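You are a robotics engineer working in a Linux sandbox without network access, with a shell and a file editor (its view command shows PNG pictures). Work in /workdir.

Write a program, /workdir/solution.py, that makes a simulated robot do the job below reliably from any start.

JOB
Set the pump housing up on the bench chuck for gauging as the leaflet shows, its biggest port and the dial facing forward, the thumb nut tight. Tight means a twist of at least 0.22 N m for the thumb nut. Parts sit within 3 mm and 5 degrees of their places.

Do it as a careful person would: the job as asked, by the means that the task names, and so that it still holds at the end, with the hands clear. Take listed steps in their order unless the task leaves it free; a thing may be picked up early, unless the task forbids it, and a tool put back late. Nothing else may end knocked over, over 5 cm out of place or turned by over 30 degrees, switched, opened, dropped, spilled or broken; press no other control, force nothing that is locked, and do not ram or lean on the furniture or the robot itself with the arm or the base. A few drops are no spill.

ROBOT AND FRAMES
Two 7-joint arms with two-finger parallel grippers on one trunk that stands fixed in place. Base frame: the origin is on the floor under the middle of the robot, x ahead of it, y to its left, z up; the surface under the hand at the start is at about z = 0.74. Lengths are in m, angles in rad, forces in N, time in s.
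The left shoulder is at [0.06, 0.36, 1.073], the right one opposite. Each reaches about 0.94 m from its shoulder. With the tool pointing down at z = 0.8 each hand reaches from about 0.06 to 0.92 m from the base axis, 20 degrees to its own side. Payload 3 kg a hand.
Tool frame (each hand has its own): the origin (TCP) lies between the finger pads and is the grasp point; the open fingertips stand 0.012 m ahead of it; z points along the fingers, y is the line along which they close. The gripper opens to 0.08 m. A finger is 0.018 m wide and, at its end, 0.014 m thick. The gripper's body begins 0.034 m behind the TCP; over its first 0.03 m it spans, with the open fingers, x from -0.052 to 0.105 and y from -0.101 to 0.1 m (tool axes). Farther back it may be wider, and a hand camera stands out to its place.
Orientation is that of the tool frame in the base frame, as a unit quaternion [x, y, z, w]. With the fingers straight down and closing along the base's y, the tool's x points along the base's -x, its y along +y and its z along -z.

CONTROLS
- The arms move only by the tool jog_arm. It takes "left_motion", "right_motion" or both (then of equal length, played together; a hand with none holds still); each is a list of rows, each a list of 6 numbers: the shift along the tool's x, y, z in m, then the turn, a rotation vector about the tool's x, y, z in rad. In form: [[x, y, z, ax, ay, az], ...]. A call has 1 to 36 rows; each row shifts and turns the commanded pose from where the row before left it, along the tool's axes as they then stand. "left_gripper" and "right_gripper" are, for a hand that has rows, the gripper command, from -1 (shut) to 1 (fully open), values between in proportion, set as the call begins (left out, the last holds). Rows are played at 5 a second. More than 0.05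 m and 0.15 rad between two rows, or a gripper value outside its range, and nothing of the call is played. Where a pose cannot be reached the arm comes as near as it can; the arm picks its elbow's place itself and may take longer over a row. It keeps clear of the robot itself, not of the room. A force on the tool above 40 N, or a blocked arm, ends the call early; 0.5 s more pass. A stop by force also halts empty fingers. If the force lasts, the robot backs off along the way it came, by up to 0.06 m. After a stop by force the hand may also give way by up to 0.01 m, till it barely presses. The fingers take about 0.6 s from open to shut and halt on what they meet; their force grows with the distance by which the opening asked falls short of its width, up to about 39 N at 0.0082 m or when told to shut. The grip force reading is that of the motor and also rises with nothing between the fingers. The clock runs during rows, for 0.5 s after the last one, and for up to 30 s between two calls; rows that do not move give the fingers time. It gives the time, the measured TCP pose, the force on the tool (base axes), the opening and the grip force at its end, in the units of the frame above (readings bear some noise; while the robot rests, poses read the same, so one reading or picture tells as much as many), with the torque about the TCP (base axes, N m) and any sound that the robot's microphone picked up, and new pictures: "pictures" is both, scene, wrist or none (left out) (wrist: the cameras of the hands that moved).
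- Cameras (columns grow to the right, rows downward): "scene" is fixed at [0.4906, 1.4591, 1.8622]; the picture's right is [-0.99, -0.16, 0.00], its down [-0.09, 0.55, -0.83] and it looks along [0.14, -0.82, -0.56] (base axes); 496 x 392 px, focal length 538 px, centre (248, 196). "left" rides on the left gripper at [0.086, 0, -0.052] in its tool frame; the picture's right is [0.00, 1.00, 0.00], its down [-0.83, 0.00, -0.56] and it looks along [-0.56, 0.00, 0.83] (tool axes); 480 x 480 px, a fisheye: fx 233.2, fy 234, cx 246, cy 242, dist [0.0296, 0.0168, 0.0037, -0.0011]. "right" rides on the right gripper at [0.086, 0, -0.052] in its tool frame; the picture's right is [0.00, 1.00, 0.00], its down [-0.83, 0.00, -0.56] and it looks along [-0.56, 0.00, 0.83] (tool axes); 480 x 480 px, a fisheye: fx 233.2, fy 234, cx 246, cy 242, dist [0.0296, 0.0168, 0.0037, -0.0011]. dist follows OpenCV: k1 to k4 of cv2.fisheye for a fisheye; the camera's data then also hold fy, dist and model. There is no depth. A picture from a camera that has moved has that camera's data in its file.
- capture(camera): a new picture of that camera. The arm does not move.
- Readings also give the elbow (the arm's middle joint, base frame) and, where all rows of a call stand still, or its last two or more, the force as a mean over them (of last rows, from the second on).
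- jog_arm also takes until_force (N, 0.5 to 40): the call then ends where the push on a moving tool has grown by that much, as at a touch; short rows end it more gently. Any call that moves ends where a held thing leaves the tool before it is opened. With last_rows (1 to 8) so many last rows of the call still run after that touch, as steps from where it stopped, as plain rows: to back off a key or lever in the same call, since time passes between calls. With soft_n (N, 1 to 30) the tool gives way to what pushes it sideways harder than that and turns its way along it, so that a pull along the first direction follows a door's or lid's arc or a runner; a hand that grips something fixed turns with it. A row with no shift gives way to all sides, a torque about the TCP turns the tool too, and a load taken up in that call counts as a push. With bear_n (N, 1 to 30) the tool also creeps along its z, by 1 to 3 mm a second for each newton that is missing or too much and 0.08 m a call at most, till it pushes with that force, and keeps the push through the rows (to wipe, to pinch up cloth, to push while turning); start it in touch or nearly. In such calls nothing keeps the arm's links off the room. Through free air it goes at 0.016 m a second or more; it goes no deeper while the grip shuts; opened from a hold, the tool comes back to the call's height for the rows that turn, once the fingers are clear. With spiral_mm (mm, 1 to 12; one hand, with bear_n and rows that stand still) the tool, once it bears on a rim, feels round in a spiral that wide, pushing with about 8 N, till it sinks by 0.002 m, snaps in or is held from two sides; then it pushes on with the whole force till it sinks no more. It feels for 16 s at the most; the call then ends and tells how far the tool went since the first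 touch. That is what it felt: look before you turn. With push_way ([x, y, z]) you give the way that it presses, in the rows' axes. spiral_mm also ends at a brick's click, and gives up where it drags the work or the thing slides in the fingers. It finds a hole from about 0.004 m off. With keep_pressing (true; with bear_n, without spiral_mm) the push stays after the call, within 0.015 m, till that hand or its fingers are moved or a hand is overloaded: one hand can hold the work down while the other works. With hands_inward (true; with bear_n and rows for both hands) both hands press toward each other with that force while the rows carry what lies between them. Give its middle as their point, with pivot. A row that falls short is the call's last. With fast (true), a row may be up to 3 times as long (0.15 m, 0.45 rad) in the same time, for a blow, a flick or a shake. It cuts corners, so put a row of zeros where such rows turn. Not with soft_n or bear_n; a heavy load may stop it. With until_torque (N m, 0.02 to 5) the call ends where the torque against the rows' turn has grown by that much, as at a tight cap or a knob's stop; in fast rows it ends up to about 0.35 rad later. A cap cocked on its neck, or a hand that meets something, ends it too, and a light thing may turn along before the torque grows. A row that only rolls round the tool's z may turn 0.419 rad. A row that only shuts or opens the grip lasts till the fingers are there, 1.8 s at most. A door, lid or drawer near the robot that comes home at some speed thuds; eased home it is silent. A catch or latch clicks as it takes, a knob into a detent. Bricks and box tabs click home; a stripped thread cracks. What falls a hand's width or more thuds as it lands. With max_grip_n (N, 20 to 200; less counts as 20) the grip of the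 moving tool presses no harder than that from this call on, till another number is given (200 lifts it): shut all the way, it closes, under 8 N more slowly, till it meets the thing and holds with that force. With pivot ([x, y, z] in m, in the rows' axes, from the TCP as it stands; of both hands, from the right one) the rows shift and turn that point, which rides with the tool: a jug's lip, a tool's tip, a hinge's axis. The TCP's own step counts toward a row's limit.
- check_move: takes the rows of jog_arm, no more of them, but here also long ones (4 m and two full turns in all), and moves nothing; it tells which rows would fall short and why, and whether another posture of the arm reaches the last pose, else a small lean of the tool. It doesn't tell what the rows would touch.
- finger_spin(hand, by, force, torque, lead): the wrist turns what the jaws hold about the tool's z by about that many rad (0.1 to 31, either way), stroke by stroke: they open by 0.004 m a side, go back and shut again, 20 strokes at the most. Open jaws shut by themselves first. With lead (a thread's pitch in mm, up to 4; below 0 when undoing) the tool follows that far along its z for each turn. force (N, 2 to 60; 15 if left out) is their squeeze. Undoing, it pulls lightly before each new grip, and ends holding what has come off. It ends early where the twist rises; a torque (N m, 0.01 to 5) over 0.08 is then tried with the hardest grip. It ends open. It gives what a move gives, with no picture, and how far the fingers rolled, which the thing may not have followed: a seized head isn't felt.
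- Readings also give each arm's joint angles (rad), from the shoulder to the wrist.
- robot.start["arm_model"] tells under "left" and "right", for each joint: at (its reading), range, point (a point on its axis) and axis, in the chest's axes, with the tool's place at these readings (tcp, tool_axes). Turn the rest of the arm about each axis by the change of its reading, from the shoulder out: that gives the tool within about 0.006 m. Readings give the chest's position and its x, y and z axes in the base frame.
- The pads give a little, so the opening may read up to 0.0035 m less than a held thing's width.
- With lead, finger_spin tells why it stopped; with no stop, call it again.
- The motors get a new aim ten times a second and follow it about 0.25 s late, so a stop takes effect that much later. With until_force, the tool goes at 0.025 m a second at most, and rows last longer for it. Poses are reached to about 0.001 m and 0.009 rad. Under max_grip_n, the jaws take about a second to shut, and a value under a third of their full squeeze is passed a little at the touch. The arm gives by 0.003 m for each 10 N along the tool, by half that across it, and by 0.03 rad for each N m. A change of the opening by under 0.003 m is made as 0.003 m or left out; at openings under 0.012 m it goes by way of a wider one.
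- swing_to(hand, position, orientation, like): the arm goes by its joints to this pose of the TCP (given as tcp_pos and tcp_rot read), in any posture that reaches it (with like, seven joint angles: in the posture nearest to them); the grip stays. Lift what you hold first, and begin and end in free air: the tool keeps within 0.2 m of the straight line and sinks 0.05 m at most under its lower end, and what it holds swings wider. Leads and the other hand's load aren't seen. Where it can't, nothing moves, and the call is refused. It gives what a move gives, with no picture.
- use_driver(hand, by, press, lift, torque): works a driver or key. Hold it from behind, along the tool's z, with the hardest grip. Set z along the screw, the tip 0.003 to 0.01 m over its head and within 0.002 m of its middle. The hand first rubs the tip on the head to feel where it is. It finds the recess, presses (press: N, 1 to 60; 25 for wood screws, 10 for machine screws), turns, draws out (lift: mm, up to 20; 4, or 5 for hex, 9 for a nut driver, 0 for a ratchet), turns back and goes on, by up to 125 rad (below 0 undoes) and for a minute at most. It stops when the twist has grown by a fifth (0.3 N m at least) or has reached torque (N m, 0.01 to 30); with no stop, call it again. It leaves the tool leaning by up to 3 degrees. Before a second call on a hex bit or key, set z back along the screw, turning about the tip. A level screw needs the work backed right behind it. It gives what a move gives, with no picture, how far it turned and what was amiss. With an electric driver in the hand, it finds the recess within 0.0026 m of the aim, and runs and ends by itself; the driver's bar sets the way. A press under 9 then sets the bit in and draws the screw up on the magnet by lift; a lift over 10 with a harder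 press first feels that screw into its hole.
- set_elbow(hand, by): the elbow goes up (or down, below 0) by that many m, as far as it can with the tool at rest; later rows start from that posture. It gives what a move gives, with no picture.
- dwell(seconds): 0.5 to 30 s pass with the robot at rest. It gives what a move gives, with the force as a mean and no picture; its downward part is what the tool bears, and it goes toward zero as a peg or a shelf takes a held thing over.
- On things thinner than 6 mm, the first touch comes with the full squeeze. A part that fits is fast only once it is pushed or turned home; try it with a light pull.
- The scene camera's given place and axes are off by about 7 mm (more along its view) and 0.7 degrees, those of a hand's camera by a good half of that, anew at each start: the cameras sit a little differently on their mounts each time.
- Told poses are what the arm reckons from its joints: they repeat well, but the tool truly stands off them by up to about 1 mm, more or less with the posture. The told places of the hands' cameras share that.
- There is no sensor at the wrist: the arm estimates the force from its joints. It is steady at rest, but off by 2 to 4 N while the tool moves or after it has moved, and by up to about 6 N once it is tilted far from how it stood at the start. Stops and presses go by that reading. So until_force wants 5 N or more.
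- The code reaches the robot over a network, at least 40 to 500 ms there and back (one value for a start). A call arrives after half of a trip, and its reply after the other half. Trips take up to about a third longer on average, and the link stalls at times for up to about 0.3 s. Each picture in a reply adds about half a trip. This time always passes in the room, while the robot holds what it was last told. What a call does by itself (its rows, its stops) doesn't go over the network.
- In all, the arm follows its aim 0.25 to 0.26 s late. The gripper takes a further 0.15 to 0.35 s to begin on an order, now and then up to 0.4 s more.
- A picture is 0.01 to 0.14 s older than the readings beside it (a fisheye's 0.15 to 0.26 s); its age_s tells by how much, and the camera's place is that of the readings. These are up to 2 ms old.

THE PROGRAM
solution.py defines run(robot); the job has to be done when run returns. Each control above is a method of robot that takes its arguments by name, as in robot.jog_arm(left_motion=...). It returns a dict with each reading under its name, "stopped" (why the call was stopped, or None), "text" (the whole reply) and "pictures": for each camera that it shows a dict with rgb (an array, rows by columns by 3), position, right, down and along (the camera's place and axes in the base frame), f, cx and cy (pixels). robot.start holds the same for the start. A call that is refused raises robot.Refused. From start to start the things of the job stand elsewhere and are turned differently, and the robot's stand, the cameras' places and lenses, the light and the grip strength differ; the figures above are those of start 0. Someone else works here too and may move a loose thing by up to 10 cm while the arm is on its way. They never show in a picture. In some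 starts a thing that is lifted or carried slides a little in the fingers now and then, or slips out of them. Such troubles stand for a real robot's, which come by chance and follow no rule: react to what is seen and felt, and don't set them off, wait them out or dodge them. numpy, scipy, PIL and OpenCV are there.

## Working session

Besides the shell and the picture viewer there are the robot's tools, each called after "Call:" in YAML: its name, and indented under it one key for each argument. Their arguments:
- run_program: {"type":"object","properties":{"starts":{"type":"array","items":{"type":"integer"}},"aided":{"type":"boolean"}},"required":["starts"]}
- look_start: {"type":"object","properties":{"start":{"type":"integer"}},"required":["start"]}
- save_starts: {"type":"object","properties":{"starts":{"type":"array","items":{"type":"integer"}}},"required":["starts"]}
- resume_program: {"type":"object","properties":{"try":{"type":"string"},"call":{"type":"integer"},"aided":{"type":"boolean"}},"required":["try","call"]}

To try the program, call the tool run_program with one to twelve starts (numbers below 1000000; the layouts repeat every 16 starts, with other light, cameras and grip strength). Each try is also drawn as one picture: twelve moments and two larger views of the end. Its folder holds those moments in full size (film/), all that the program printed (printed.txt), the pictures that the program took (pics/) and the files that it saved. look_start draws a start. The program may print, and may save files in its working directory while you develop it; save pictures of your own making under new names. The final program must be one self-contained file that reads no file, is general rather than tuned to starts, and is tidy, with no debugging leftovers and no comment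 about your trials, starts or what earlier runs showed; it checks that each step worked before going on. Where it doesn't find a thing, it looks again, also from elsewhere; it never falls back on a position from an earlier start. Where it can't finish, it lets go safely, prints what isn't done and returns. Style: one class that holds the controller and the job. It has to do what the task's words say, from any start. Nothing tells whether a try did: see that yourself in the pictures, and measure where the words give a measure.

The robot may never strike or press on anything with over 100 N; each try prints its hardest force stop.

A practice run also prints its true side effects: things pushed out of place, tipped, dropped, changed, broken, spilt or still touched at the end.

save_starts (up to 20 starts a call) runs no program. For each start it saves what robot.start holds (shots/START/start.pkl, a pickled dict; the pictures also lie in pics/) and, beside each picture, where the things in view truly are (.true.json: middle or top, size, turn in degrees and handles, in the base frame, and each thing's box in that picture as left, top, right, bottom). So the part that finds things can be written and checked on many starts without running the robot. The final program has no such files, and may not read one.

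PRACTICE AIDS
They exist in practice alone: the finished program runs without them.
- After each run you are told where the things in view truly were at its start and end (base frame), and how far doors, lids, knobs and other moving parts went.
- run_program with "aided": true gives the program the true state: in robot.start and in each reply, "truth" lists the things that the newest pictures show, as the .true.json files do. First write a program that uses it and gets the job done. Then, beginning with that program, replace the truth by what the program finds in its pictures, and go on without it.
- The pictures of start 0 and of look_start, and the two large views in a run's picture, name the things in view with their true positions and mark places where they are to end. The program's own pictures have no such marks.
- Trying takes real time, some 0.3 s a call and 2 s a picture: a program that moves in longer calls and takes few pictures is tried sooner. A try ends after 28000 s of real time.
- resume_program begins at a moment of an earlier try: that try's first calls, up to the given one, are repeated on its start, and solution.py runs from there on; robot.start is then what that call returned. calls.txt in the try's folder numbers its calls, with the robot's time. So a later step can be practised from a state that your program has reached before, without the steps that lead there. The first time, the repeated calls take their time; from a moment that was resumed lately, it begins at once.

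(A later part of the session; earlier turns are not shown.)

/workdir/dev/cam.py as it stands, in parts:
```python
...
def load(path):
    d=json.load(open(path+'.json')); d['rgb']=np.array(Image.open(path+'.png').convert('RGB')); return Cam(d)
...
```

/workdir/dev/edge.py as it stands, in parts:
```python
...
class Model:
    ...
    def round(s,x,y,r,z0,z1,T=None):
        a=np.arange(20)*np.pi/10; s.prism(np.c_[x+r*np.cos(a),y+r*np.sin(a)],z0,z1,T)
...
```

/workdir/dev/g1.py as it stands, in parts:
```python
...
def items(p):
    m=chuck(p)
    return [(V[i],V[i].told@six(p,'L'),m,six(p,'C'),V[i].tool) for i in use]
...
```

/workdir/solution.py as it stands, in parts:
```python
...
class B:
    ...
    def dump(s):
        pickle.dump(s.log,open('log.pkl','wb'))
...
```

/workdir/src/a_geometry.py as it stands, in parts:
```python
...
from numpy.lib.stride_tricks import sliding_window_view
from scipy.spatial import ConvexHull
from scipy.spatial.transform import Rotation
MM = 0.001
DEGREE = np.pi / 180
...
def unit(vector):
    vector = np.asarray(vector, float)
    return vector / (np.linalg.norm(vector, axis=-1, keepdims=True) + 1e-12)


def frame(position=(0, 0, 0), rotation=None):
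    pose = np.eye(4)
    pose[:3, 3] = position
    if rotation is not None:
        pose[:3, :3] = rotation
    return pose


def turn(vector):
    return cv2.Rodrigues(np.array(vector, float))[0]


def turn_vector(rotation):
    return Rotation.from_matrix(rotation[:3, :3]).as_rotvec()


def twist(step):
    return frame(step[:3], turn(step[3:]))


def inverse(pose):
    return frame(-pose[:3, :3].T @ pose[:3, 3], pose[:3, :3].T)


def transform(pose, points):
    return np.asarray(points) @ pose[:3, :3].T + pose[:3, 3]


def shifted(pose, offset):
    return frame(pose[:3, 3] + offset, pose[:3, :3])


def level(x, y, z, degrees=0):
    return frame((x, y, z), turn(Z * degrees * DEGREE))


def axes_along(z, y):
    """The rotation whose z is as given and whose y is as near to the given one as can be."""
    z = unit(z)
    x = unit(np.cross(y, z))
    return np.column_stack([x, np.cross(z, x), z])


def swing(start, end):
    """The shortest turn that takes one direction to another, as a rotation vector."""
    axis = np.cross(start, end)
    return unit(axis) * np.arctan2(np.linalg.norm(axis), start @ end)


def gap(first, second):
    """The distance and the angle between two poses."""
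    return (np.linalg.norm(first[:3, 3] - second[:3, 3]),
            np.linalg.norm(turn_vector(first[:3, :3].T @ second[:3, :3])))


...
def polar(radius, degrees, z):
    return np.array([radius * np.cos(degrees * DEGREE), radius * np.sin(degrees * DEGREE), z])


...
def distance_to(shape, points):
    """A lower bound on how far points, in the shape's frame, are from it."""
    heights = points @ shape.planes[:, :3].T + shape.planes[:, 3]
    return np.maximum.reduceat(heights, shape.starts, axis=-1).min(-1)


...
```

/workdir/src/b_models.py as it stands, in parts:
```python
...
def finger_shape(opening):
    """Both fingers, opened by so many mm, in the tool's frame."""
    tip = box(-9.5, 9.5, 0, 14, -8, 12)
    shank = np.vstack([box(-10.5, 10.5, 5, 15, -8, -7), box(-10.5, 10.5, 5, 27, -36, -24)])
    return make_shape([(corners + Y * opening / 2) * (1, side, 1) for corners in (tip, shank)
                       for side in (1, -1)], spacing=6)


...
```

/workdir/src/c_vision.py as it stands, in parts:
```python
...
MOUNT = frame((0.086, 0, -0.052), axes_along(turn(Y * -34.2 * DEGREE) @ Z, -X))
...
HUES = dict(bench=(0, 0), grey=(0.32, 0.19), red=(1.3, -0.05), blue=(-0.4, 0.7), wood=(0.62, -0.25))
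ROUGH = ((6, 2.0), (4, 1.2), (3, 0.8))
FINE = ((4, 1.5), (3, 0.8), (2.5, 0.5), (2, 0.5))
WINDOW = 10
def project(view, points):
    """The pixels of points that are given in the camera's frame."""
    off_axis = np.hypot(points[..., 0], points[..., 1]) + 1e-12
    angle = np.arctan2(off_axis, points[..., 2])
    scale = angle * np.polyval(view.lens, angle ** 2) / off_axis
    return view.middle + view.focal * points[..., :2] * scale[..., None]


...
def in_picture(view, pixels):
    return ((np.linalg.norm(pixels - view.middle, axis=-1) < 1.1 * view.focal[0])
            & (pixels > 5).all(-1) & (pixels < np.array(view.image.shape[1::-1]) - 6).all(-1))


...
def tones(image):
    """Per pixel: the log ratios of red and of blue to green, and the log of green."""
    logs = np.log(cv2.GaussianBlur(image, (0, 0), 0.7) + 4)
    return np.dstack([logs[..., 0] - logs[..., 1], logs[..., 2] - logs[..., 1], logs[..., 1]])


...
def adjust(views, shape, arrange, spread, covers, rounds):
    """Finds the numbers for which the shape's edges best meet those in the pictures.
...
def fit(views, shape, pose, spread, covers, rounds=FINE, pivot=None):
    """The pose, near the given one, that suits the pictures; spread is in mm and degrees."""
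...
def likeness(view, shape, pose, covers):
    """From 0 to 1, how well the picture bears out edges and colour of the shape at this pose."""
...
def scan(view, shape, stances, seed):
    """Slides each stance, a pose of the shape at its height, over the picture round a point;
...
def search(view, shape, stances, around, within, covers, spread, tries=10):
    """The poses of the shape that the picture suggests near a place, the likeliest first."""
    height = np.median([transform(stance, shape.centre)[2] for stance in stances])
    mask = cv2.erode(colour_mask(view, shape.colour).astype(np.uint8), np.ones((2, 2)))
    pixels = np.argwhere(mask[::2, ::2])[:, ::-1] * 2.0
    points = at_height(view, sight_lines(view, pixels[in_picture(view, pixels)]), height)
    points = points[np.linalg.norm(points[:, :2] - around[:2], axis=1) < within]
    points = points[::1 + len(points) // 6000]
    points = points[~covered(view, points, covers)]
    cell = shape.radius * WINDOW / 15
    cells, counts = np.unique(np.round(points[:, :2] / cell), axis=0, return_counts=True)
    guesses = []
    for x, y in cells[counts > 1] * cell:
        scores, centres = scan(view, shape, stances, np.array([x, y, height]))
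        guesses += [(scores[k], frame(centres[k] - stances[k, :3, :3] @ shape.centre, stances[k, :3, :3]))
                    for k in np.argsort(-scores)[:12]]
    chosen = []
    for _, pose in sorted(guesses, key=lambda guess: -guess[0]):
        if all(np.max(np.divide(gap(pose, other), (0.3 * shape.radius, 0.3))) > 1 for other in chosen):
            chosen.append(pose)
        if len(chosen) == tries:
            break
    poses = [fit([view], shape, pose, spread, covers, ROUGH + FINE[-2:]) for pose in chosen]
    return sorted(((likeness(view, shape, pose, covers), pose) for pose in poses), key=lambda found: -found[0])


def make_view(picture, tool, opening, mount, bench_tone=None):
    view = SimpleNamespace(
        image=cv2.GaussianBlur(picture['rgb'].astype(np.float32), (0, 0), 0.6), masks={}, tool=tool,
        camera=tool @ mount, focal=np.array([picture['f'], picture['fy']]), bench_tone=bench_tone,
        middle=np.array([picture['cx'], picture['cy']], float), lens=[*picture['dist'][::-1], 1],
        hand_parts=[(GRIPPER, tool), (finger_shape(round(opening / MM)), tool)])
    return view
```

```bash
cd /workdir/src; python3 - <<'EOF'
s=open('c_vision.py').read()
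old=s[s.index("    guesses = []\n"):s.index("def make_view")]
new='''    guesses = []

    def best_guesses(seeds, count):
        for seed in seeds:
            scores, centres = scan(view, shape, stances, seed)
            guesses.extend((scores[k], frame(centres[k] - stances[k, :3, :3] @ shape.centre, stances[k, :3, :3]))
                           for k in np.argsort(-scores)[:12])
        chosen = []
        for _, pose in sorted(guesses, key=lambda guess: -guess[0])[:20 * count]:
            if all(np.max(np.divide(gap(pose, other), (0.3 * shape.radius, 0.3))) > 1 for other in chosen):
                chosen.append(pose)
        return chosen[:count]

    leads = best_guesses([np.array([x, y, height]) for x, y in cells[counts > 1] * cell], tries // 2)
    found = []
    for pose in best_guesses([transform(lead, shape.centre) for lead in leads], tries):
        size = shape.radius * view.focal[0] / np.linalg.norm(pose[:3, 3] - view.camera[:3, 3])
        reach = int(np.clip(size / 8, 4, 16))
        pose = fit([view], shape, pose, spread, covers, ((reach, reach / 3),) * 2 + FINE)
        found.append((likeness(view, shape, pose, covers), pose))
    return sorted(found, key=lambda entry: -entry[0])


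'''
s=s.replace(old,new)
s=s[:s.index("def make_view")]+'''def make_view(picture, tool, opening, mount, bench_tone):
    return SimpleNamespace(
        image=cv2.GaussianBlur(picture['rgb'].astype(np.float32), (0, 0), 0.6), masks={}, tool=tool,
        camera=tool @ mount, focal=np.array([picture['f'], picture['fy']]), bench_tone=bench_tone,
        middle=np.array([picture['cx'], picture['cy']], float), lens=[*picture['dist'][::-1], 1],
        hand_parts=[(GRIPPER, tool), (finger_shape(round(opening / MM)), tool)])


'''
s=s.replace("ROUGH = ((6, 2.0), (4, 1.2), (3, 0.8))\n","ROUGH = ((9, 3.0), (6, 2.0))\n")
open('c_vision.py','w').write(s)
EOF
cat > d_grasps.py <<'EOF'
# ---------------------------------------------------------------- ways to hold the parts

def pinches(point, closing, width, leans, backs=(0,), toward=-Z, cost=0.0, room=7):
    """Tool poses, in a part's frame, that close across a point along an axis. The fingers lean
    about that axis, stand back from the point and open by room to each side; all in mm."""
    grasps = []
    for lean in leans:
        along = turn(closing * lean * DEGREE) @ toward
        for back in backs:
            for side in (1, -1):
                pose = frame((np.array(point) - back * along) * MM, axes_along(along, side * closing))
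                grasps.append(SimpleNamespace(pose=pose, width=width, opening=round(width + 2 * room),
                                              cost=cost + 0.03 * (back - backs[0])))
    return grasps


def all_grasps():
    around = range(-180, 180, 10)
    grasps = {kind: [] for kind in ('jaw', 'housing', 'disc', 'arm', 'nut', 'dial')}
    for x, cost in ((5, 0), (-6, 0.4), (15, 0.4)):
        for room, extra in ((7, 0), (3.5, 0.3)):
            grasps['jaw'] += pinches((x, 0, 11), Y, 20.6, around, (3.5, 6.5), cost=cost + extra, room=room)
    for angle, cost in ((45, 0), (55, 0.05), (-35, 0), (-45, 0.05), (-10, 0.1), (125, 0.2)):
        grasps['housing'] += pinches(polar(42, angle, 78), polar(1, angle, 0), 10, range(-20, 21, 10),
                                     cost=cost, room=6)
    for angle in range(0, 180, 15):
        across = polar(1, angle, 0)
        grasps['disc'] += pinches(Z * 60, across, 23.1, range(-30, 31, 10))
        grasps['nut'] += pinches(Z * 21, across, 33, (0,))
    for x, cost in ((35, 0), (50, 0.2), (22, 0.2), (70, 0.5), (90, 0.8)):
        grasps['arm'] += pinches((x, 0, 11), Y, 25.8, range(-30, 31, 10), (3.5, 6.5), cost=cost)
    for tilt in (0, -15, 15, -30, 30):
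        roll = turn(X * tilt * DEGREE)
        grasps['dial'] += pinches((0, 0, 0), roll @ Y, 56, range(-40, 41, 10), (-1,), roll @ -Z, abs(tilt) / 60)
    grasps['dial'] += pinches((0, 0, 0), X, 23, range(-40, 41, 10), (3,), cost=0.8)
    return grasps


GRASPS = all_grasps()


EOF
cat > e_job.py <<'EOF'
# ---------------------------------------------------------------- the robot and its job

HANDS = ('left', 'right')
NAMES = dict(jaw='top jaw', housing='pump housing', disc='setting disc', arm='gauge arm',
             nut='thumb nut', dial='dial gauge')
ORDER = ('jaw', 'jaw', 'jaw', 'housing', 'disc', 'arm', 'nut', 'dial')
# How far, in mm, each part travels from first meeting its seat till it is home.
ENTRY = dict(jaw=10, housing=12, disc=54, arm=29, nut=15, dial=45)
DIAL_OVER_SEAT = 34.3
# Expected errors, in mm and degrees, of a part that lies flat, of one anywhere, and of one in the fingers.
FLAT = (10, 10, 1, 0.3, 0.3, 10)
FREE = (3, 3, 3, 4, 4, 4)
HELD = (3, 1, 3, 2, 6, 2)
BENCH_HEIGHT = 0.74
STILL = [0.0] * 6


class GaugingSetUp:
    """Drives the two arms through the steps of the leaflet."""

    def __init__(self, robot):
        self.robot = robot
        self.state = robot.start
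        self.shoulder, self.roll_range = {}, {}
        for hand in HANDS:
            model = robot.start['arm_model'][hand]
            self.shoulder[hand] = np.add(robot.start['chest position'], model['point'][0])
            sense = np.sign(np.dot(model['axis'][6], model['tool_axes'][2]))
            self.roll_range[hand] = np.sort(sense * np.array(model['range'][6]))
        self.mount = dict.fromkeys(HANDS, MOUNT)
        self.bench_tone = dict.fromkeys(HANDS)
        self.datum = {}
        self.bench = BENCH_HEIGHT
        self.things = []
        self.load = None

    # ------------------------------------------------------------ the scene as known

    def add(self, kind, pose):
        thing = SimpleNamespace(kind=kind, shape=SHAPES[kind], pose=pose, seated=False, grip=None)
        self.things.append(thing)
        return thing

    def every(self, kind):
        return [thing for thing in self.things if thing.kind == kind]

    def the(self, kind):
        return self.every(kind)[0]

    def covers(self, *but):
        return [(thing.shape, thing.pose) for thing in self.things if not any(thing is other for other in but)]

    def room(self, points, obstacles):
        """How far the points are from the bench and from the obstacles."""
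        least = points[:, 2].min() - self.bench
        for shape, pose in obstacles:
            local = transform(inverse(pose), points)
            near = local[np.linalg.norm(local - shape.centre, axis=1) < shape.radius + 0.04]
            if len(near):
                least = min(least, distance_to(shape, near).min())
        return least

    # ------------------------------------------------------------ the arms

    def tool(self, hand):
        return frame(self.state[hand + '_tcp_pos'], Rotation.from_quat(self.state[hand + '_tcp_rot']).as_matrix())

    def opening(self, hand):
        return self.state[hand + '_width'] / MM

    def posture(self, hand, tool):
        """How the arm stands, elbow up, for a tool pose, and how much reach and roll it has left."""
        upper, lower, along = 0.3266, 0.3928, tool[:3, 2]
        flange = tool[:3, 3] - 0.207 * along
        forearm = unit(flange - self.shoulder[hand])
        for _ in range(3):
            outward = unit(forearm - along * (forearm @ along))
            wrist = flange - 0.088 * outward
            span = np.linalg.norm(wrist - self.shoulder[hand])
            toward = (wrist - self.shoulder[hand]) / span
            bend = 0.21 + np.arccos(min(1, (span ** 2 + lower ** 2 - upper ** 2) / (2 * span * lower)))
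            forearm = toward * np.cos(bend) + unit(toward * toward[2] - Z) * np.sin(bend)
        low, high = self.roll_range[hand]
        middle = (low + high) / 2
        roll = (np.arctan2(outward @ tool[:3, 1], -outward @ tool[:3, 0]) - middle + np.pi) % (2 * np.pi) - np.pi
        return SimpleNamespace(wrist=wrist, forearm=forearm, toward=toward, roll=roll + middle,
                               spare_reach=upper + lower - span, spare_roll=(high - low) / 2 - abs(roll),
                               bend=np.arccos(np.clip(forearm @ along, -1, 1)))

    def strain(self, hand, tool):
        """What a pose costs for being near the arm's limits; infinite beyond them."""
        posture = self.posture(hand, tool)
        if posture.spare_reach < 0.008 or posture.spare_roll < 0.04 or posture.bend < 0.15:
            return np.inf
        return (max(0, 0.03 - posture.spare_reach) * 30 + max(0, 0.3 - posture.spare_roll) * 2
                + max(0, 0.5 - posture.bend) * 2)

    def hand_room(self, hand, tool, obstacles):
        posture = self.posture(hand, tool)
        forearm = posture.wrist - np.outer(np.arange(5) * 0.04, posture.forearm)
        body = transform(tool, np.vstack([GRIPPER.skin, WRIST.skin]))
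        arm_room = min([distance_to(shape, transform(inverse(pose), forearm)).min() for shape, pose in obstacles])
        return min(self.room(body, obstacles), arm_room - 0.075)

    def finger_room(self, tool, opening, obstacles):
        return self.room(transform(tool, finger_shape(round(opening)).skin), obstacles)

    def leeway(self, hand, tool):
        """How far the hand, with what it holds, is from everything else at a pose."""
        obstacles = self.covers(self.load)
        least = min(self.hand_room(hand, tool, obstacles), self.finger_room(tool, self.opening(hand), obstacles))
        if self.load:
            least = min(least, self.room(transform(tool @ self.load.grip, self.load.shape.skin), obstacles))
        return least

    def stride(self, hand, start, end, step):
        """Poses from start to end that roll the way round which the wrist allows."""
        tilt = swing(start[:3, 2], end[:3, 2])
        roll = turn_vector((turn(tilt) @ start[:3, :3]).T @ end[:3, :3])[2]
        if abs(roll) > 0.35:
            allowed = self.posture(hand, end).roll - self.posture(hand, start).roll
            roll += 2 * np.pi * round((allowed - roll) / (2 * np.pi))
        shift = end[:3, 3] - start[:3, 3]
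        count = int(max(np.linalg.norm(shift) / step, np.hypot(np.linalg.norm(tilt), roll) / min(0.13, 5 * step))) + 1
        return [frame(start[:3, 3] + share * shift, turn(share * tilt) @ start[:3, :3] @ turn(share * roll * Z))
                for share in np.arange(1, count + 1) / count]

    def take(self, hand, reply):
        """Notes a reply, and with it where a held part is or that it is gone."""
        self.state = reply
        if reply['stopped']: log('   stopped:', reply['stopped'])  # DEV
        if self.load:
            self.load.pose = self.tool(hand) @ self.load.grip

    def jog(self, hand, rows, opening=None, **options):
        if opening is not None:
            options[hand + '_gripper'] = float(np.clip(opening / 40 - 1, -1, 1))
        for first in range(0, len(rows), 36):
            self.take(hand, self.robot.jog_arm(**{hand + '_motion': rows[first:first + 36]}, **options))
            if self.state['stopped']:
                break
        return not self.state['stopped']

    def follow(self, hand, poses, **options):
        steps = [inverse(before) @ after for before, after in zip([self.tool(hand)] + poses, poses)]
        return self.jog(hand, [[*map(float, step[:3, 3]), *map(float, turn_vector(step))] for step in steps], **options)

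    def glide(self, hand, goal, step=0.012, **options):
        """Moves straight to a pose; tells whether nothing stopped the arm."""
        return self.follow(hand, self.stride(hand, self.tool(hand), goal, step), **options)

    def set_opening(self, hand, opening):
        self.jog(hand, [STILL] * 4, opening)

    def drawn_in(self, hand, tool):
        """The pose, moved toward the shoulder if the arm would fall short of it."""
        posture = self.posture(hand, tool)
        return shifted(tool, -1.1 * max(0, 0.008 - posture.spare_reach) * unit(posture.toward * (1, 1, 0)))

    def route(self, hand, goal):
        """The lowest clear way to a pose, or None."""
        start = self.tool(hand)
        ends = [self.leeway(hand, pose) for pose in (start, goal)]
        margin = 0.015
        top = max(start[2, 3], goal[2, 3])
        for height in [None, *(top + np.arange(0, 0.36, 0.02))]:
            corners = [start, goal]
            if height is not None:
                corners[1:1] = [self.drawn_in(hand, shifted(pose, Z * (height - pose[2, 3]))) for pose in corners]
            poses, needs = [], []
            for before, after in zip(corners, corners[1:]):
                step = 0.015 if after is goal and height is not None else 0.025
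                leg = [self.drawn_in(hand, pose) for pose in self.stride(hand, before, after, step)]
                poses += leg + leg[-1:]
            for pose in poses:
                needs.append(min(margin, *(room - 0.001 + 0.2 * np.linalg.norm((pose - end)[:3, 3] * (1, 1, 0))
                                           + 0.02 * gap(pose, end)[1] for room, end in zip(ends, (start, goal)))))
            if all(self.leeway(hand, pose) >= need for pose, need in zip(poses, needs)):
                return poses
        return None

    def travel(self, hand, goal):
        """Goes to a pose by a clear way; tells whether the hand got there."""
        poses = self.route(hand, goal)
        if poses is None: log('   no route', hand, goal[:3, 3])  # DEV
        if poses is None or not self.follow(hand, poses):
            return False
        distance, angle = gap(self.tool(hand), goal)
        if distance > 0.006 or angle > 0.04: log('   fell short', distance, angle, self.state[hand + '_joint angles'])  # DEV
        return distance < 0.006 and angle < 0.04

    def park(self, hand):
        side = np.sign(self.shoulder[hand][1])
        return self.travel(hand, frame((0.48, side * 0.4, self.bench + 0.36), axes_along(-Z, Y)))

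    # ------------------------------------------------------------ looking

    def view_of(self, hand, picture):
        return make_view(picture, self.tool(hand), self.opening(hand), self.mount[hand], self.bench_tone[hand])

    def look(self, hand):
        view = self.view_of(hand, self.robot.capture(camera=hand)['pictures'][hand])
        note_view(self, hand, view)  # DEV
        return view

    def viewpoint(self, hand, target, distance, heading, lean):
        """A clear pose in reach from which the camera looks at a target, or None. The camera stands
        in the direction heading from the fingers, and the tool leans so as to look more steeply."""
        rotation = turn(Z * (heading - 180) * DEGREE) @ axes_along(-Z, Y) @ turn(Y * lean * DEGREE)
        camera = rotation @ self.mount[hand][:3]
        for extra in np.arange(0, 0.15, 0.02):
            tool = frame(target - camera[:, 2] * (distance + extra) - camera[:, 3], rotation)
            tool = shifted(self.drawn_in(hand, self.drawn_in(hand, shifted(tool, X * 0.02))), X * -0.02)
            if self.strain(hand, tool) < np.inf and self.leeway(hand, tool) > 0.02:
                return tool
        return None

    def look_at(self, hand, target, distance, heading, lean):
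        tool = self.viewpoint(hand, target, distance, heading, lean)
        return self.look(hand) if tool is not None and self.travel(hand, tool) else None

    def stances(self, kind):
        """The poses in which a thing stands on the bench the right way up, for all turns."""
        height = self.bench + (50 + DIAL_OVER_SEAT) * MM * (kind == 'dial')
        turns = dict(disc=[0], nut=[0], leaflet=range(-48, 49, 4)).get(kind, range(0, 360, 6))
        return np.array([level(0, 0, height, degrees) for degrees in turns])

    def find_chuck(self):
        """Finds the chuck and the leaflet roughly, and learns the bench's colour."""
        found = []
        area = np.stack(np.meshgrid(np.linspace(0.55, 0.9, 40), np.linspace(-0.45, 0.45, 60), self.bench), -1)
        views = [self.view_of(hand, self.robot.start['pictures'][hand]) for hand in HANDS]
        for hand, view in zip(HANDS, views):
            pixels = project(view, transform(inverse(view.camera), area.reshape(-1, 3)))
            columns, rows = pixels[in_picture(view, pixels)].astype(int).T
            view.bench_tone = self.bench_tone[hand] = np.median(tones(view.image)[rows, columns], 0)
            found += search(view, SHAPES['chuck'], self.stances('chuck'), X * 0.75, 0.3, [], (10, 10, 8, 1, 1, 10))
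        score, pose = max(found, key=lambda entry: entry[0])
        log('chuck', score, show(pose))  # DEV
        self.add('chuck', pose)
        found = [entry for view in views for entry in
                 search(view, SHAPES['leaflet'], self.stances('leaflet'), X * 1.05, 0.45, self.covers(), FLAT)]
        score, pose = max(found, key=lambda entry: entry[0])
        log('leaflet', score, show(pose))  # DEV
        self.add('leaflet', pose)

    def calibrate(self, hand):
        """Finds the camera's true mount and the chuck's pose from views of it from several sides."""
        chuck = self.the('chuck')
        side = np.sign(self.shoulder[hand][1])
        target = transform(chuck.pose, Z * CHUCK_TOP * MM)
        views = [self.look_at(hand, target, 0.2, 180 + side * heading, lean)
                 for heading, lean in ((60, 15), (0, -15), (-50, 20), (-100, -15), (-150, 25), (-190, 0))]
        views = [view for view in views if view]
        covers = self.covers(chuck)
        seen = [inverse(view.camera) @ fit([view], chuck.shape, chuck.pose, (10, 10, 10, 1, 1, 1), covers,
                                           ((14, 5),) + ROUGH + FINE) for view in views]

        def arrange(numbers):
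            return [view.tool @ MOUNT @ twist(numbers[:6]) for view in views], chuck.pose @ twist(numbers[6:])

        def disagreement(numbers):
            cameras, pose = arrange(numbers)
            errors = [inverse(pose) @ camera @ sighting for camera, sighting in zip(cameras, seen)]
            return np.concatenate([np.r_[error[:3, 3], 0.1 * turn_vector(error)] for error in errors] + [0.02 * numbers]) / MM

        rough = least_squares(disagreement, np.zeros(12), loss='soft_l1').x
        numbers = rough + adjust(views, chuck.shape, lambda step: arrange(rough + step),
                                 (0.003,) * 3 + (0.01,) * 3 + (0.003,) * 3 + (0.01,) * 3, covers, FINE)
        self.mount[hand] = MOUNT @ twist(numbers[:6])
        chuck.pose = self.datum[hand] = arrange(numbers)[1]
        self.bench = chuck.pose[2, 3]
        log('calibrated', hand, len(views), numbers[:6] * 1e3, show(chuck.pose), [round(likeness(view, chuck.shape, chuck.pose, covers), 2) for view in views], 'rough', (rough - numbers) * 1e3)  # DEV

    def survey(self, hand):
        """Looks over this hand's side of the bench for the parts."""
        side = np.sign(self.shoulder[hand][1])
        middle = self.the('chuck').pose[:3, 3] + (-0.04, side * 0.24, 0)
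        view = self.look_at(hand, middle, 0.3, 180 - side * 70, 20)
        for kind in (('housing', 'jaw', 'jaw', 'jaw') if hand == 'left' else ('disc', 'arm', 'dial', 'rest', 'nut')):
            found = search(view, SHAPES[kind], self.stances(kind), middle, 0.32, self.covers(), FLAT)
            log('found', kind, [round(q, 2) for q, _ in found[:3]], show(found[0][1]), versus(self, kind, found[0][1]))  # DEV
            self.add(kind, found[0][1])

    # ------------------------------------------------------------ handling

    def seats(self, kind):
        """The poses at which a part of this kind may end."""
        chuck = self.the('chuck').pose
        if kind == 'jaw':
            seats = [chuck @ level(*polar(JAW_SEAT, slot, CHUCK_TOP) * MM, slot + 180) for slot in SLOTS]
            return [seat for seat in seats
                    if not any(jaw.seated and gap(jaw.pose, seat)[0] < 0.01 for jaw in self.every('jaw'))]
        if kind == 'housing':
            return [chuck @ level(0, 0, (CHUCK_TOP + JAW_TOP) * MM)]
        if kind == 'disc':
            return [self.the('housing').pose @ level(0, 0, HOUSING_FLOOR * MM, turned) for turned in range(0, 360, 15)]
        if kind == 'arm':
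            return [chuck @ level(0, POST_Y * MM, POST_SHOULDER * MM, 90)]
        if kind == 'nut':
            return [chuck @ level(0, POST_Y * MM, (POST_SHOULDER + ARM_TOP) * MM, turned) for turned in range(0, 360, 15)]
        hole = transform(self.the('arm').pose, np.array([ARM_REACH, 0, ARM_TOP + DIAL_OVER_SEAT]) * MM)
        return [frame(hole, chuck[:3, :3])]

    def pose_cost(self, hand, thing, grasp, pose, rise, limit=np.inf):
        """What it costs to have the part in this grasp at a pose and to raise it from there."""
        tool = pose @ grasp.pose
        raised = shifted(tool, Z * rise)
        cost = 1.5 * (1 + tool[2, 2]) + self.strain(hand, tool) + self.strain(hand, raised)
        if cost >= limit:
            return np.inf
        obstacles = self.covers(thing)
        backed = tool @ frame(Z * -0.025)
        fingers = min(self.finger_room(at, grasp.opening, obstacles) for at in (tool, backed))
        if fingers < 0.0015:
            return np.inf
        body = min(self.hand_room(hand, at, obstacles) for at in (tool, backed, raised))
        return np.inf if body < 0.004 else cost + max(0, 0.018 - body) * 60

    def plan(self, hand, thing, seats):
        """The best grasp that serves both where the part lies and at a seat, with that seat."""
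        best = SimpleNamespace(cost=np.inf)
        options = []
        for grasp in GRASPS[thing.kind]:
            tool = thing.pose @ grasp.pose
            if tool[2, 2] < -0.4:
                eye = unit(grasp.pose[:3, :3] @ MOUNT[:3, 3])
                options.append((grasp.cost + 0.8 * (1 - eye[2]), 1.5 * (1 + tool[2, 2]), grasp))
        for base, least, grasp in sorted(options, key=lambda option: option[0] + option[1]):
            if base + least >= best.cost:
                break
            first = base + self.pose_cost(hand, thing, grasp, thing.pose, 0.03, best.cost - base)
            for seat in seats if first < best.cost else ():
                cost = first + self.pose_cost(hand, thing, grasp, seat, (ENTRY[thing.kind] + 10) * MM, best.cost - first)
                if cost < best.cost:
                    best = SimpleNamespace(cost=cost, grasp=grasp, seat=seat, hand=hand, thing=thing)
        return best if best.cost < np.inf else None

    def refit(self, view, thing, spread, rounds=ROUGH + FINE):
        covers = self.covers(thing)
        thing.pose = fit([view], thing.shape, thing.pose, spread, covers, rounds)
        score = likeness(view, thing.shape, thing.pose, covers)
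        note_fit(view, thing, score)  # DEV
        return score

    def refit_load(self, view):
        thing = self.load
        covers = self.covers(thing)
        thing.pose = fit([view], thing.shape, view.tool @ thing.grip, HELD, covers, ROUGH + FINE, view.tool)
        thing.grip = inverse(view.tool) @ thing.pose
        score = likeness(view, thing.shape, thing.pose, covers)
        note_fit(view, thing, score)  # DEV
        return score

    def pick(self, plan):
        hand, thing, grasp = plan.hand, plan.thing, plan.grasp
        self.set_opening(hand, grasp.opening)
        self.travel(hand, self.drawn_in(hand, thing.pose @ grasp.pose @ frame(Z * -0.045)))
        score = self.refit(self.look(hand), thing, FLAT)
        log(' pregrasp', round(score, 2), show(thing.pose), versus(self, thing.kind, thing.pose))  # DEV
        self.glide(hand, thing.pose @ grasp.pose @ frame(Z * -0.025))
        self.glide(hand, thing.pose @ grasp.pose, until_force=8)
        log(' at grasp', off(self.tool(hand), thing.pose @ grasp.pose), self.state[hand + '_ft_force'])  # DEV
        self.set_opening(hand, 0)
        thing.grip = inverse(self.tool(hand)) @ thing.pose
        self.load = thing
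        score = self.refit_load(self.look(hand))
        log(' gripped', self.opening(hand), self.state[hand + '_grip_force'], round(score, 2), off(thing.grip, inverse(grasp.pose)), self.state[hand + '_ft_force'])  # DEV
        self.glide(hand, shifted(self.tool(hand), Z * (0.055 if thing.kind == 'dial' else 0.025)))
        score = self.refit_load(self.look(hand))
        log(' lifted', self.opening(hand), round(score, 2), off(thing.grip, inverse(grasp.pose)), self.state[hand + '_ft_force'])  # DEV

    def nearest_seat(self, kind, pose):
        return min(self.seats(kind), key=lambda seat: np.dot(gap(seat, pose), (1, 0.01)))

    def sight_seat(self, hand, view, kind, seat):
        """Fits what carries the seat to a picture and gives the seat as the picture shows it."""
        base = self.the(dict(disc='housing', dial='arm').get(kind, 'chuck'))
        if base.kind == 'chuck':
            base.pose = self.datum[hand]
        score = self.refit(view, base, (2, 2, 1.5, 0.4, 0.4, 0.4 if base.kind == 'chuck' else 3), FINE)
        log('    base', base.kind, round(score, 2), show(base.pose))  # DEV
        return self.nearest_seat(kind, seat)

    def place(self, plan):
        hand, thing, seat = plan.hand, plan.thing, plan.seat
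        hover = Z * (ENTRY[thing.kind] + 4) * MM
        self.travel(hand, shifted(seat, hover + Z * 0.008) @ inverse(thing.grip))
        for _ in range(4):
            view = self.look(hand)
            score = self.refit_load(view)
            seat = self.sight_seat(hand, view, thing.kind, seat)
            log('  hover', round(score, 2), 'off', off(thing.pose, shifted(seat, hover)), 'grip', off(thing.grip, inverse(plan.grasp.pose)))  # DEV
            distance, angle = gap(thing.pose, shifted(seat, hover))
            if distance < 0.0005 and angle < 0.01:
                break
            self.glide(hand, shifted(seat, hover) @ inverse(thing.grip))
        self.glide(hand, shifted(seat, Z * -0.003) @ inverse(thing.grip), until_force=8)
        log('  down', off(thing.pose, seat), self.state[hand + '_ft_force'], self.state[hand + '_torque'])  # DEV
        way = [float(value) for value in -self.tool(hand)[2, :3]]
        if thing.kind == 'nut':
            self.load = None
            for _ in range(4):
                self.take(hand, self.robot.finger_spin(hand=hand, by=31, force=20, torque=0.35, lead=1.25))
                log('  spin', self.state['text'][:900])  # DEV
                if self.state['stopped']:
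                    break
        else:
            if thing.pose[2, 3] - seat[2, 3] > 0.002:
                self.jog(hand, [STILL] * 5, bear_n=10, spiral_mm=4, push_way=way)
                log('  spiral', off(thing.pose, seat), self.state['text'][:200])  # DEV
            self.jog(hand, [STILL] * 8, bear_n=12, push_way=way)
            log('  pressed', off(thing.pose, seat), self.state[hand + '_ft_force'])  # DEV
        self.load = None
        self.set_opening(hand, plan.grasp.opening)
        self.glide(hand, self.tool(hand) @ frame(Z * -0.045))
        view = self.look(hand)
        seat = self.sight_seat(hand, view, thing.kind, seat)
        score = self.refit(view, thing, FREE)
        log('  released', round(score, 2), off(thing.pose, seat), versus(self, thing.kind, thing.pose))  # DEV
        thing.seated = True

    def work(self):
        self.find_chuck()
        self.park('left')
        for hand in HANDS[::-1]:
            self.calibrate(hand)
            self.survey(hand)
            if hand == 'right':
                self.park(hand)
        for kind in ORDER:
            hand = 'left' if kind in ('jaw', 'housing') else 'right'
            if kind == 'disc':
                self.park('left')
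            plans = [self.plan(hand, thing, self.seats(kind)) for thing in self.every(kind) if not thing.seated]
            plan = min((plan for plan in plans if plan), key=lambda plan: plan.cost)
            log('PLAN', kind, round(plan.cost, 2), 'pick', show(plan.thing.pose @ plan.grasp.pose, True), 'place', show(plan.seat @ plan.grasp.pose, True), 't', self.state['t'])  # DEV
            self.pick(plan)
            self.place(plan)
        self.park('right')


def run(robot):
    GaugingSetUp(robot).work()
EOF
sed -i 's/^from scipy.spatial import ConvexHull/from scipy.optimize import least_squares\nfrom scipy.spatial import ConvexHull/' a_geometry.py
cat > z_dev.py <<'EOF'


# ================================================================ development aids
import pickle as _pickle, time as _time, traceback as _tb
np.set_printoptions(suppress=True, precision=2, linewidth=250, legacy='1.25')
_LOG = []; _FITS = []; _TRUTH = {}; _T0 = _time.time(); _OUT = []
def log(*a):
    s = ' '.join(str(round(x, 3) if isinstance(x, float) else x) for x in a); _OUT.append(s)
    with open('log.txt', 'a') as f: f.write(s + '\n')
def _yaw(T): return np.degrees(np.arctan2(T[1, 0], T[0, 0]))
def show(T, tool=False):
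    if tool: return '(%.3f %.3f %.3f cam %.0f z[%.2f %.2f])' % (*T[:3, 3], _yaw(T), T[0, 2], T[1, 2])
    return '(%.1f %.1f %.1f yaw %.1f up[%.1f %.1f %.2f])' % (*T[:3, 3] * 1e3, _yaw(T), *np.degrees(T[:2, 2]), T[2, 2])
def off(A, B):
    return '[%.2f %.2f %.2f | %.1f %.1f %.1f]' % (*(A[:3, 3] - B[:3, 3]) * 1e3, *np.degrees(turn_vector(A[:3, :3] @ B[:3, :3].T)))
def versus(job, kind, T):
    c = transform(T, SHAPES[kind].centre)
    ts = [t for t in _TRUTH.get('t') or [] if t['name'] == NAMES.get(kind, 'gauge rest')]
    if not ts: return ''
    t = min(ts, key=lambda t: np.linalg.norm(t['centre'] - c))
    return 'truth %s yaw %s tilt %s d %s' % (t['centre'], t['yaw'], t['tilt'], ((c - t['centre']) * 1e3).round(1))
def note_view(job, hand, view):
    view.number = len(_LOG)
    _LOG.append(dict(hand=hand, tool=view.tool, mount=job.mount[hand], opening=job.opening(hand), tone=job.bench_tone[hand], t=job.state['t'],
        pic=_TRUTH['pic'], truth=_TRUTH.get('t'), things=[(t.kind, t.pose.copy()) for t in job.things], call=_TRUTH.get('n', 0)))
    log('      view', view.number, 'call', _TRUTH.get('n', 0))
def note_fit(view, thing, score):
    _FITS.append((getattr(view, 'number', -1), thing.kind, thing.pose.copy(), score))
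class _Spy:
    def __init__(s, r): s._r = r; s.start = r.start; s.Refused = r.Refused
    def __getattr__(s, name):
        f = getattr(s._r, name)
        def g(**k):
            r = f(**k); _TRUTH['n'] = _TRUTH.get('n', 0) + 1
            if r.get('truth'): _TRUTH['t'] = r['truth']
            if name == 'capture': _TRUTH['pic'] = r['pictures'][k['camera']]
            for key in r:
                if 'sound' in key or 'hear' in key: log('   SOUND', key, r[key])
            with open('replies.txt', 'a') as o: o.write('%d %s %s\n%s\n\n' % (_TRUTH['n'], name, {a: (len(b) if 'motion' in a else b) for a, b in k.items()}, r['text']))
            return r
        return g
_run = run
def run(robot):
    try:
        _run(_Spy(robot))
    except Exception:
        log(_tb.format_exc()); print('CRASH', _tb.format_exc()[-300:])
    finally:
        _pickle.dump((_LOG, _FITS), open('log.pkl', 'wb'))
        print('real s', round(_time.time() - _T0), 'cpu', round(_time.process_time()), 'views', len(_LOG))
EOF
cat > ../dev/build.py <<'EOF'
import sys,glob,re
parts=sorted(glob.glob('/workdir/src/[a-y]_*.py'))
s=''.join(open(p).read() for p in parts)
if 'final' in sys.argv: s=''.join(l for l in s.splitlines(True) if not l.rstrip().endswith('# DEV'))
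else: s+=open('/workdir/src/z_dev.py').read()
for p in sys.argv[1:]:
    if p.endswith('.py'): s+=open(p).read()
open('/workdir/solution.py','w').write(s); compile(s,'solution','exec'); print(len(s.splitlines()),'lines')
EOF
python3 ../dev/build.py
```

```text
1104 lines
```

Call:
run_program:
  starts: [8]
  aided: true

```text
start 8: the program ran to its end; ended at 583 s after 213 calls; force stops 0; side effects: none; picture: runs/008_start8/film.png
truly, at the start (base frame, m): top jaw middle [0.559, 0.214, 0.754], turned -67.0 degrees; top jaw middle [0.551, 0.127, 0.754], turned -98.0 degrees; top jaw middle [0.667, 0.231, 0.754], turned -69.0 degrees; pump housing middle [0.766, 0.37, 0.784], turned -106.0 degrees; setting disc middle [0.617, -0.054, 0.775], turned -98.0 degrees; gauge arm middle [0.662, -0.198, 0.747], turned -119.0 degrees; dial gauge middle [0.81, -0.248, 0.802], turned -55.0 degrees; thumb nut middle [0.686, -0.3, 0.754], turned -104.0 degrees
truly, at the end (base frame, m): top jaw middle [0.775, -0.006, 0.827], turned -60.0 degrees; top jaw middle [0.73, 0.02, 0.827], turned 180.0 degrees; top jaw middle [0.775, 0.046, 0.827], turned 60.0 degrees; pump housing middle [0.748, 0.455, 0.784], turned -97.0 degrees; setting disc middle [0.76, 0.028, 0.876], turned 25.0 degrees; gauge arm middle [0.76, -0.029, 0.972], turned -90.0 degrees; dial gauge middle [0.76, 0.02, 0.991], turned -90.0 degrees; thumb nut middle [0.76, -0.077, 0.993], turned 171.0 degrees
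real s 654 cpu 32 views 75
```

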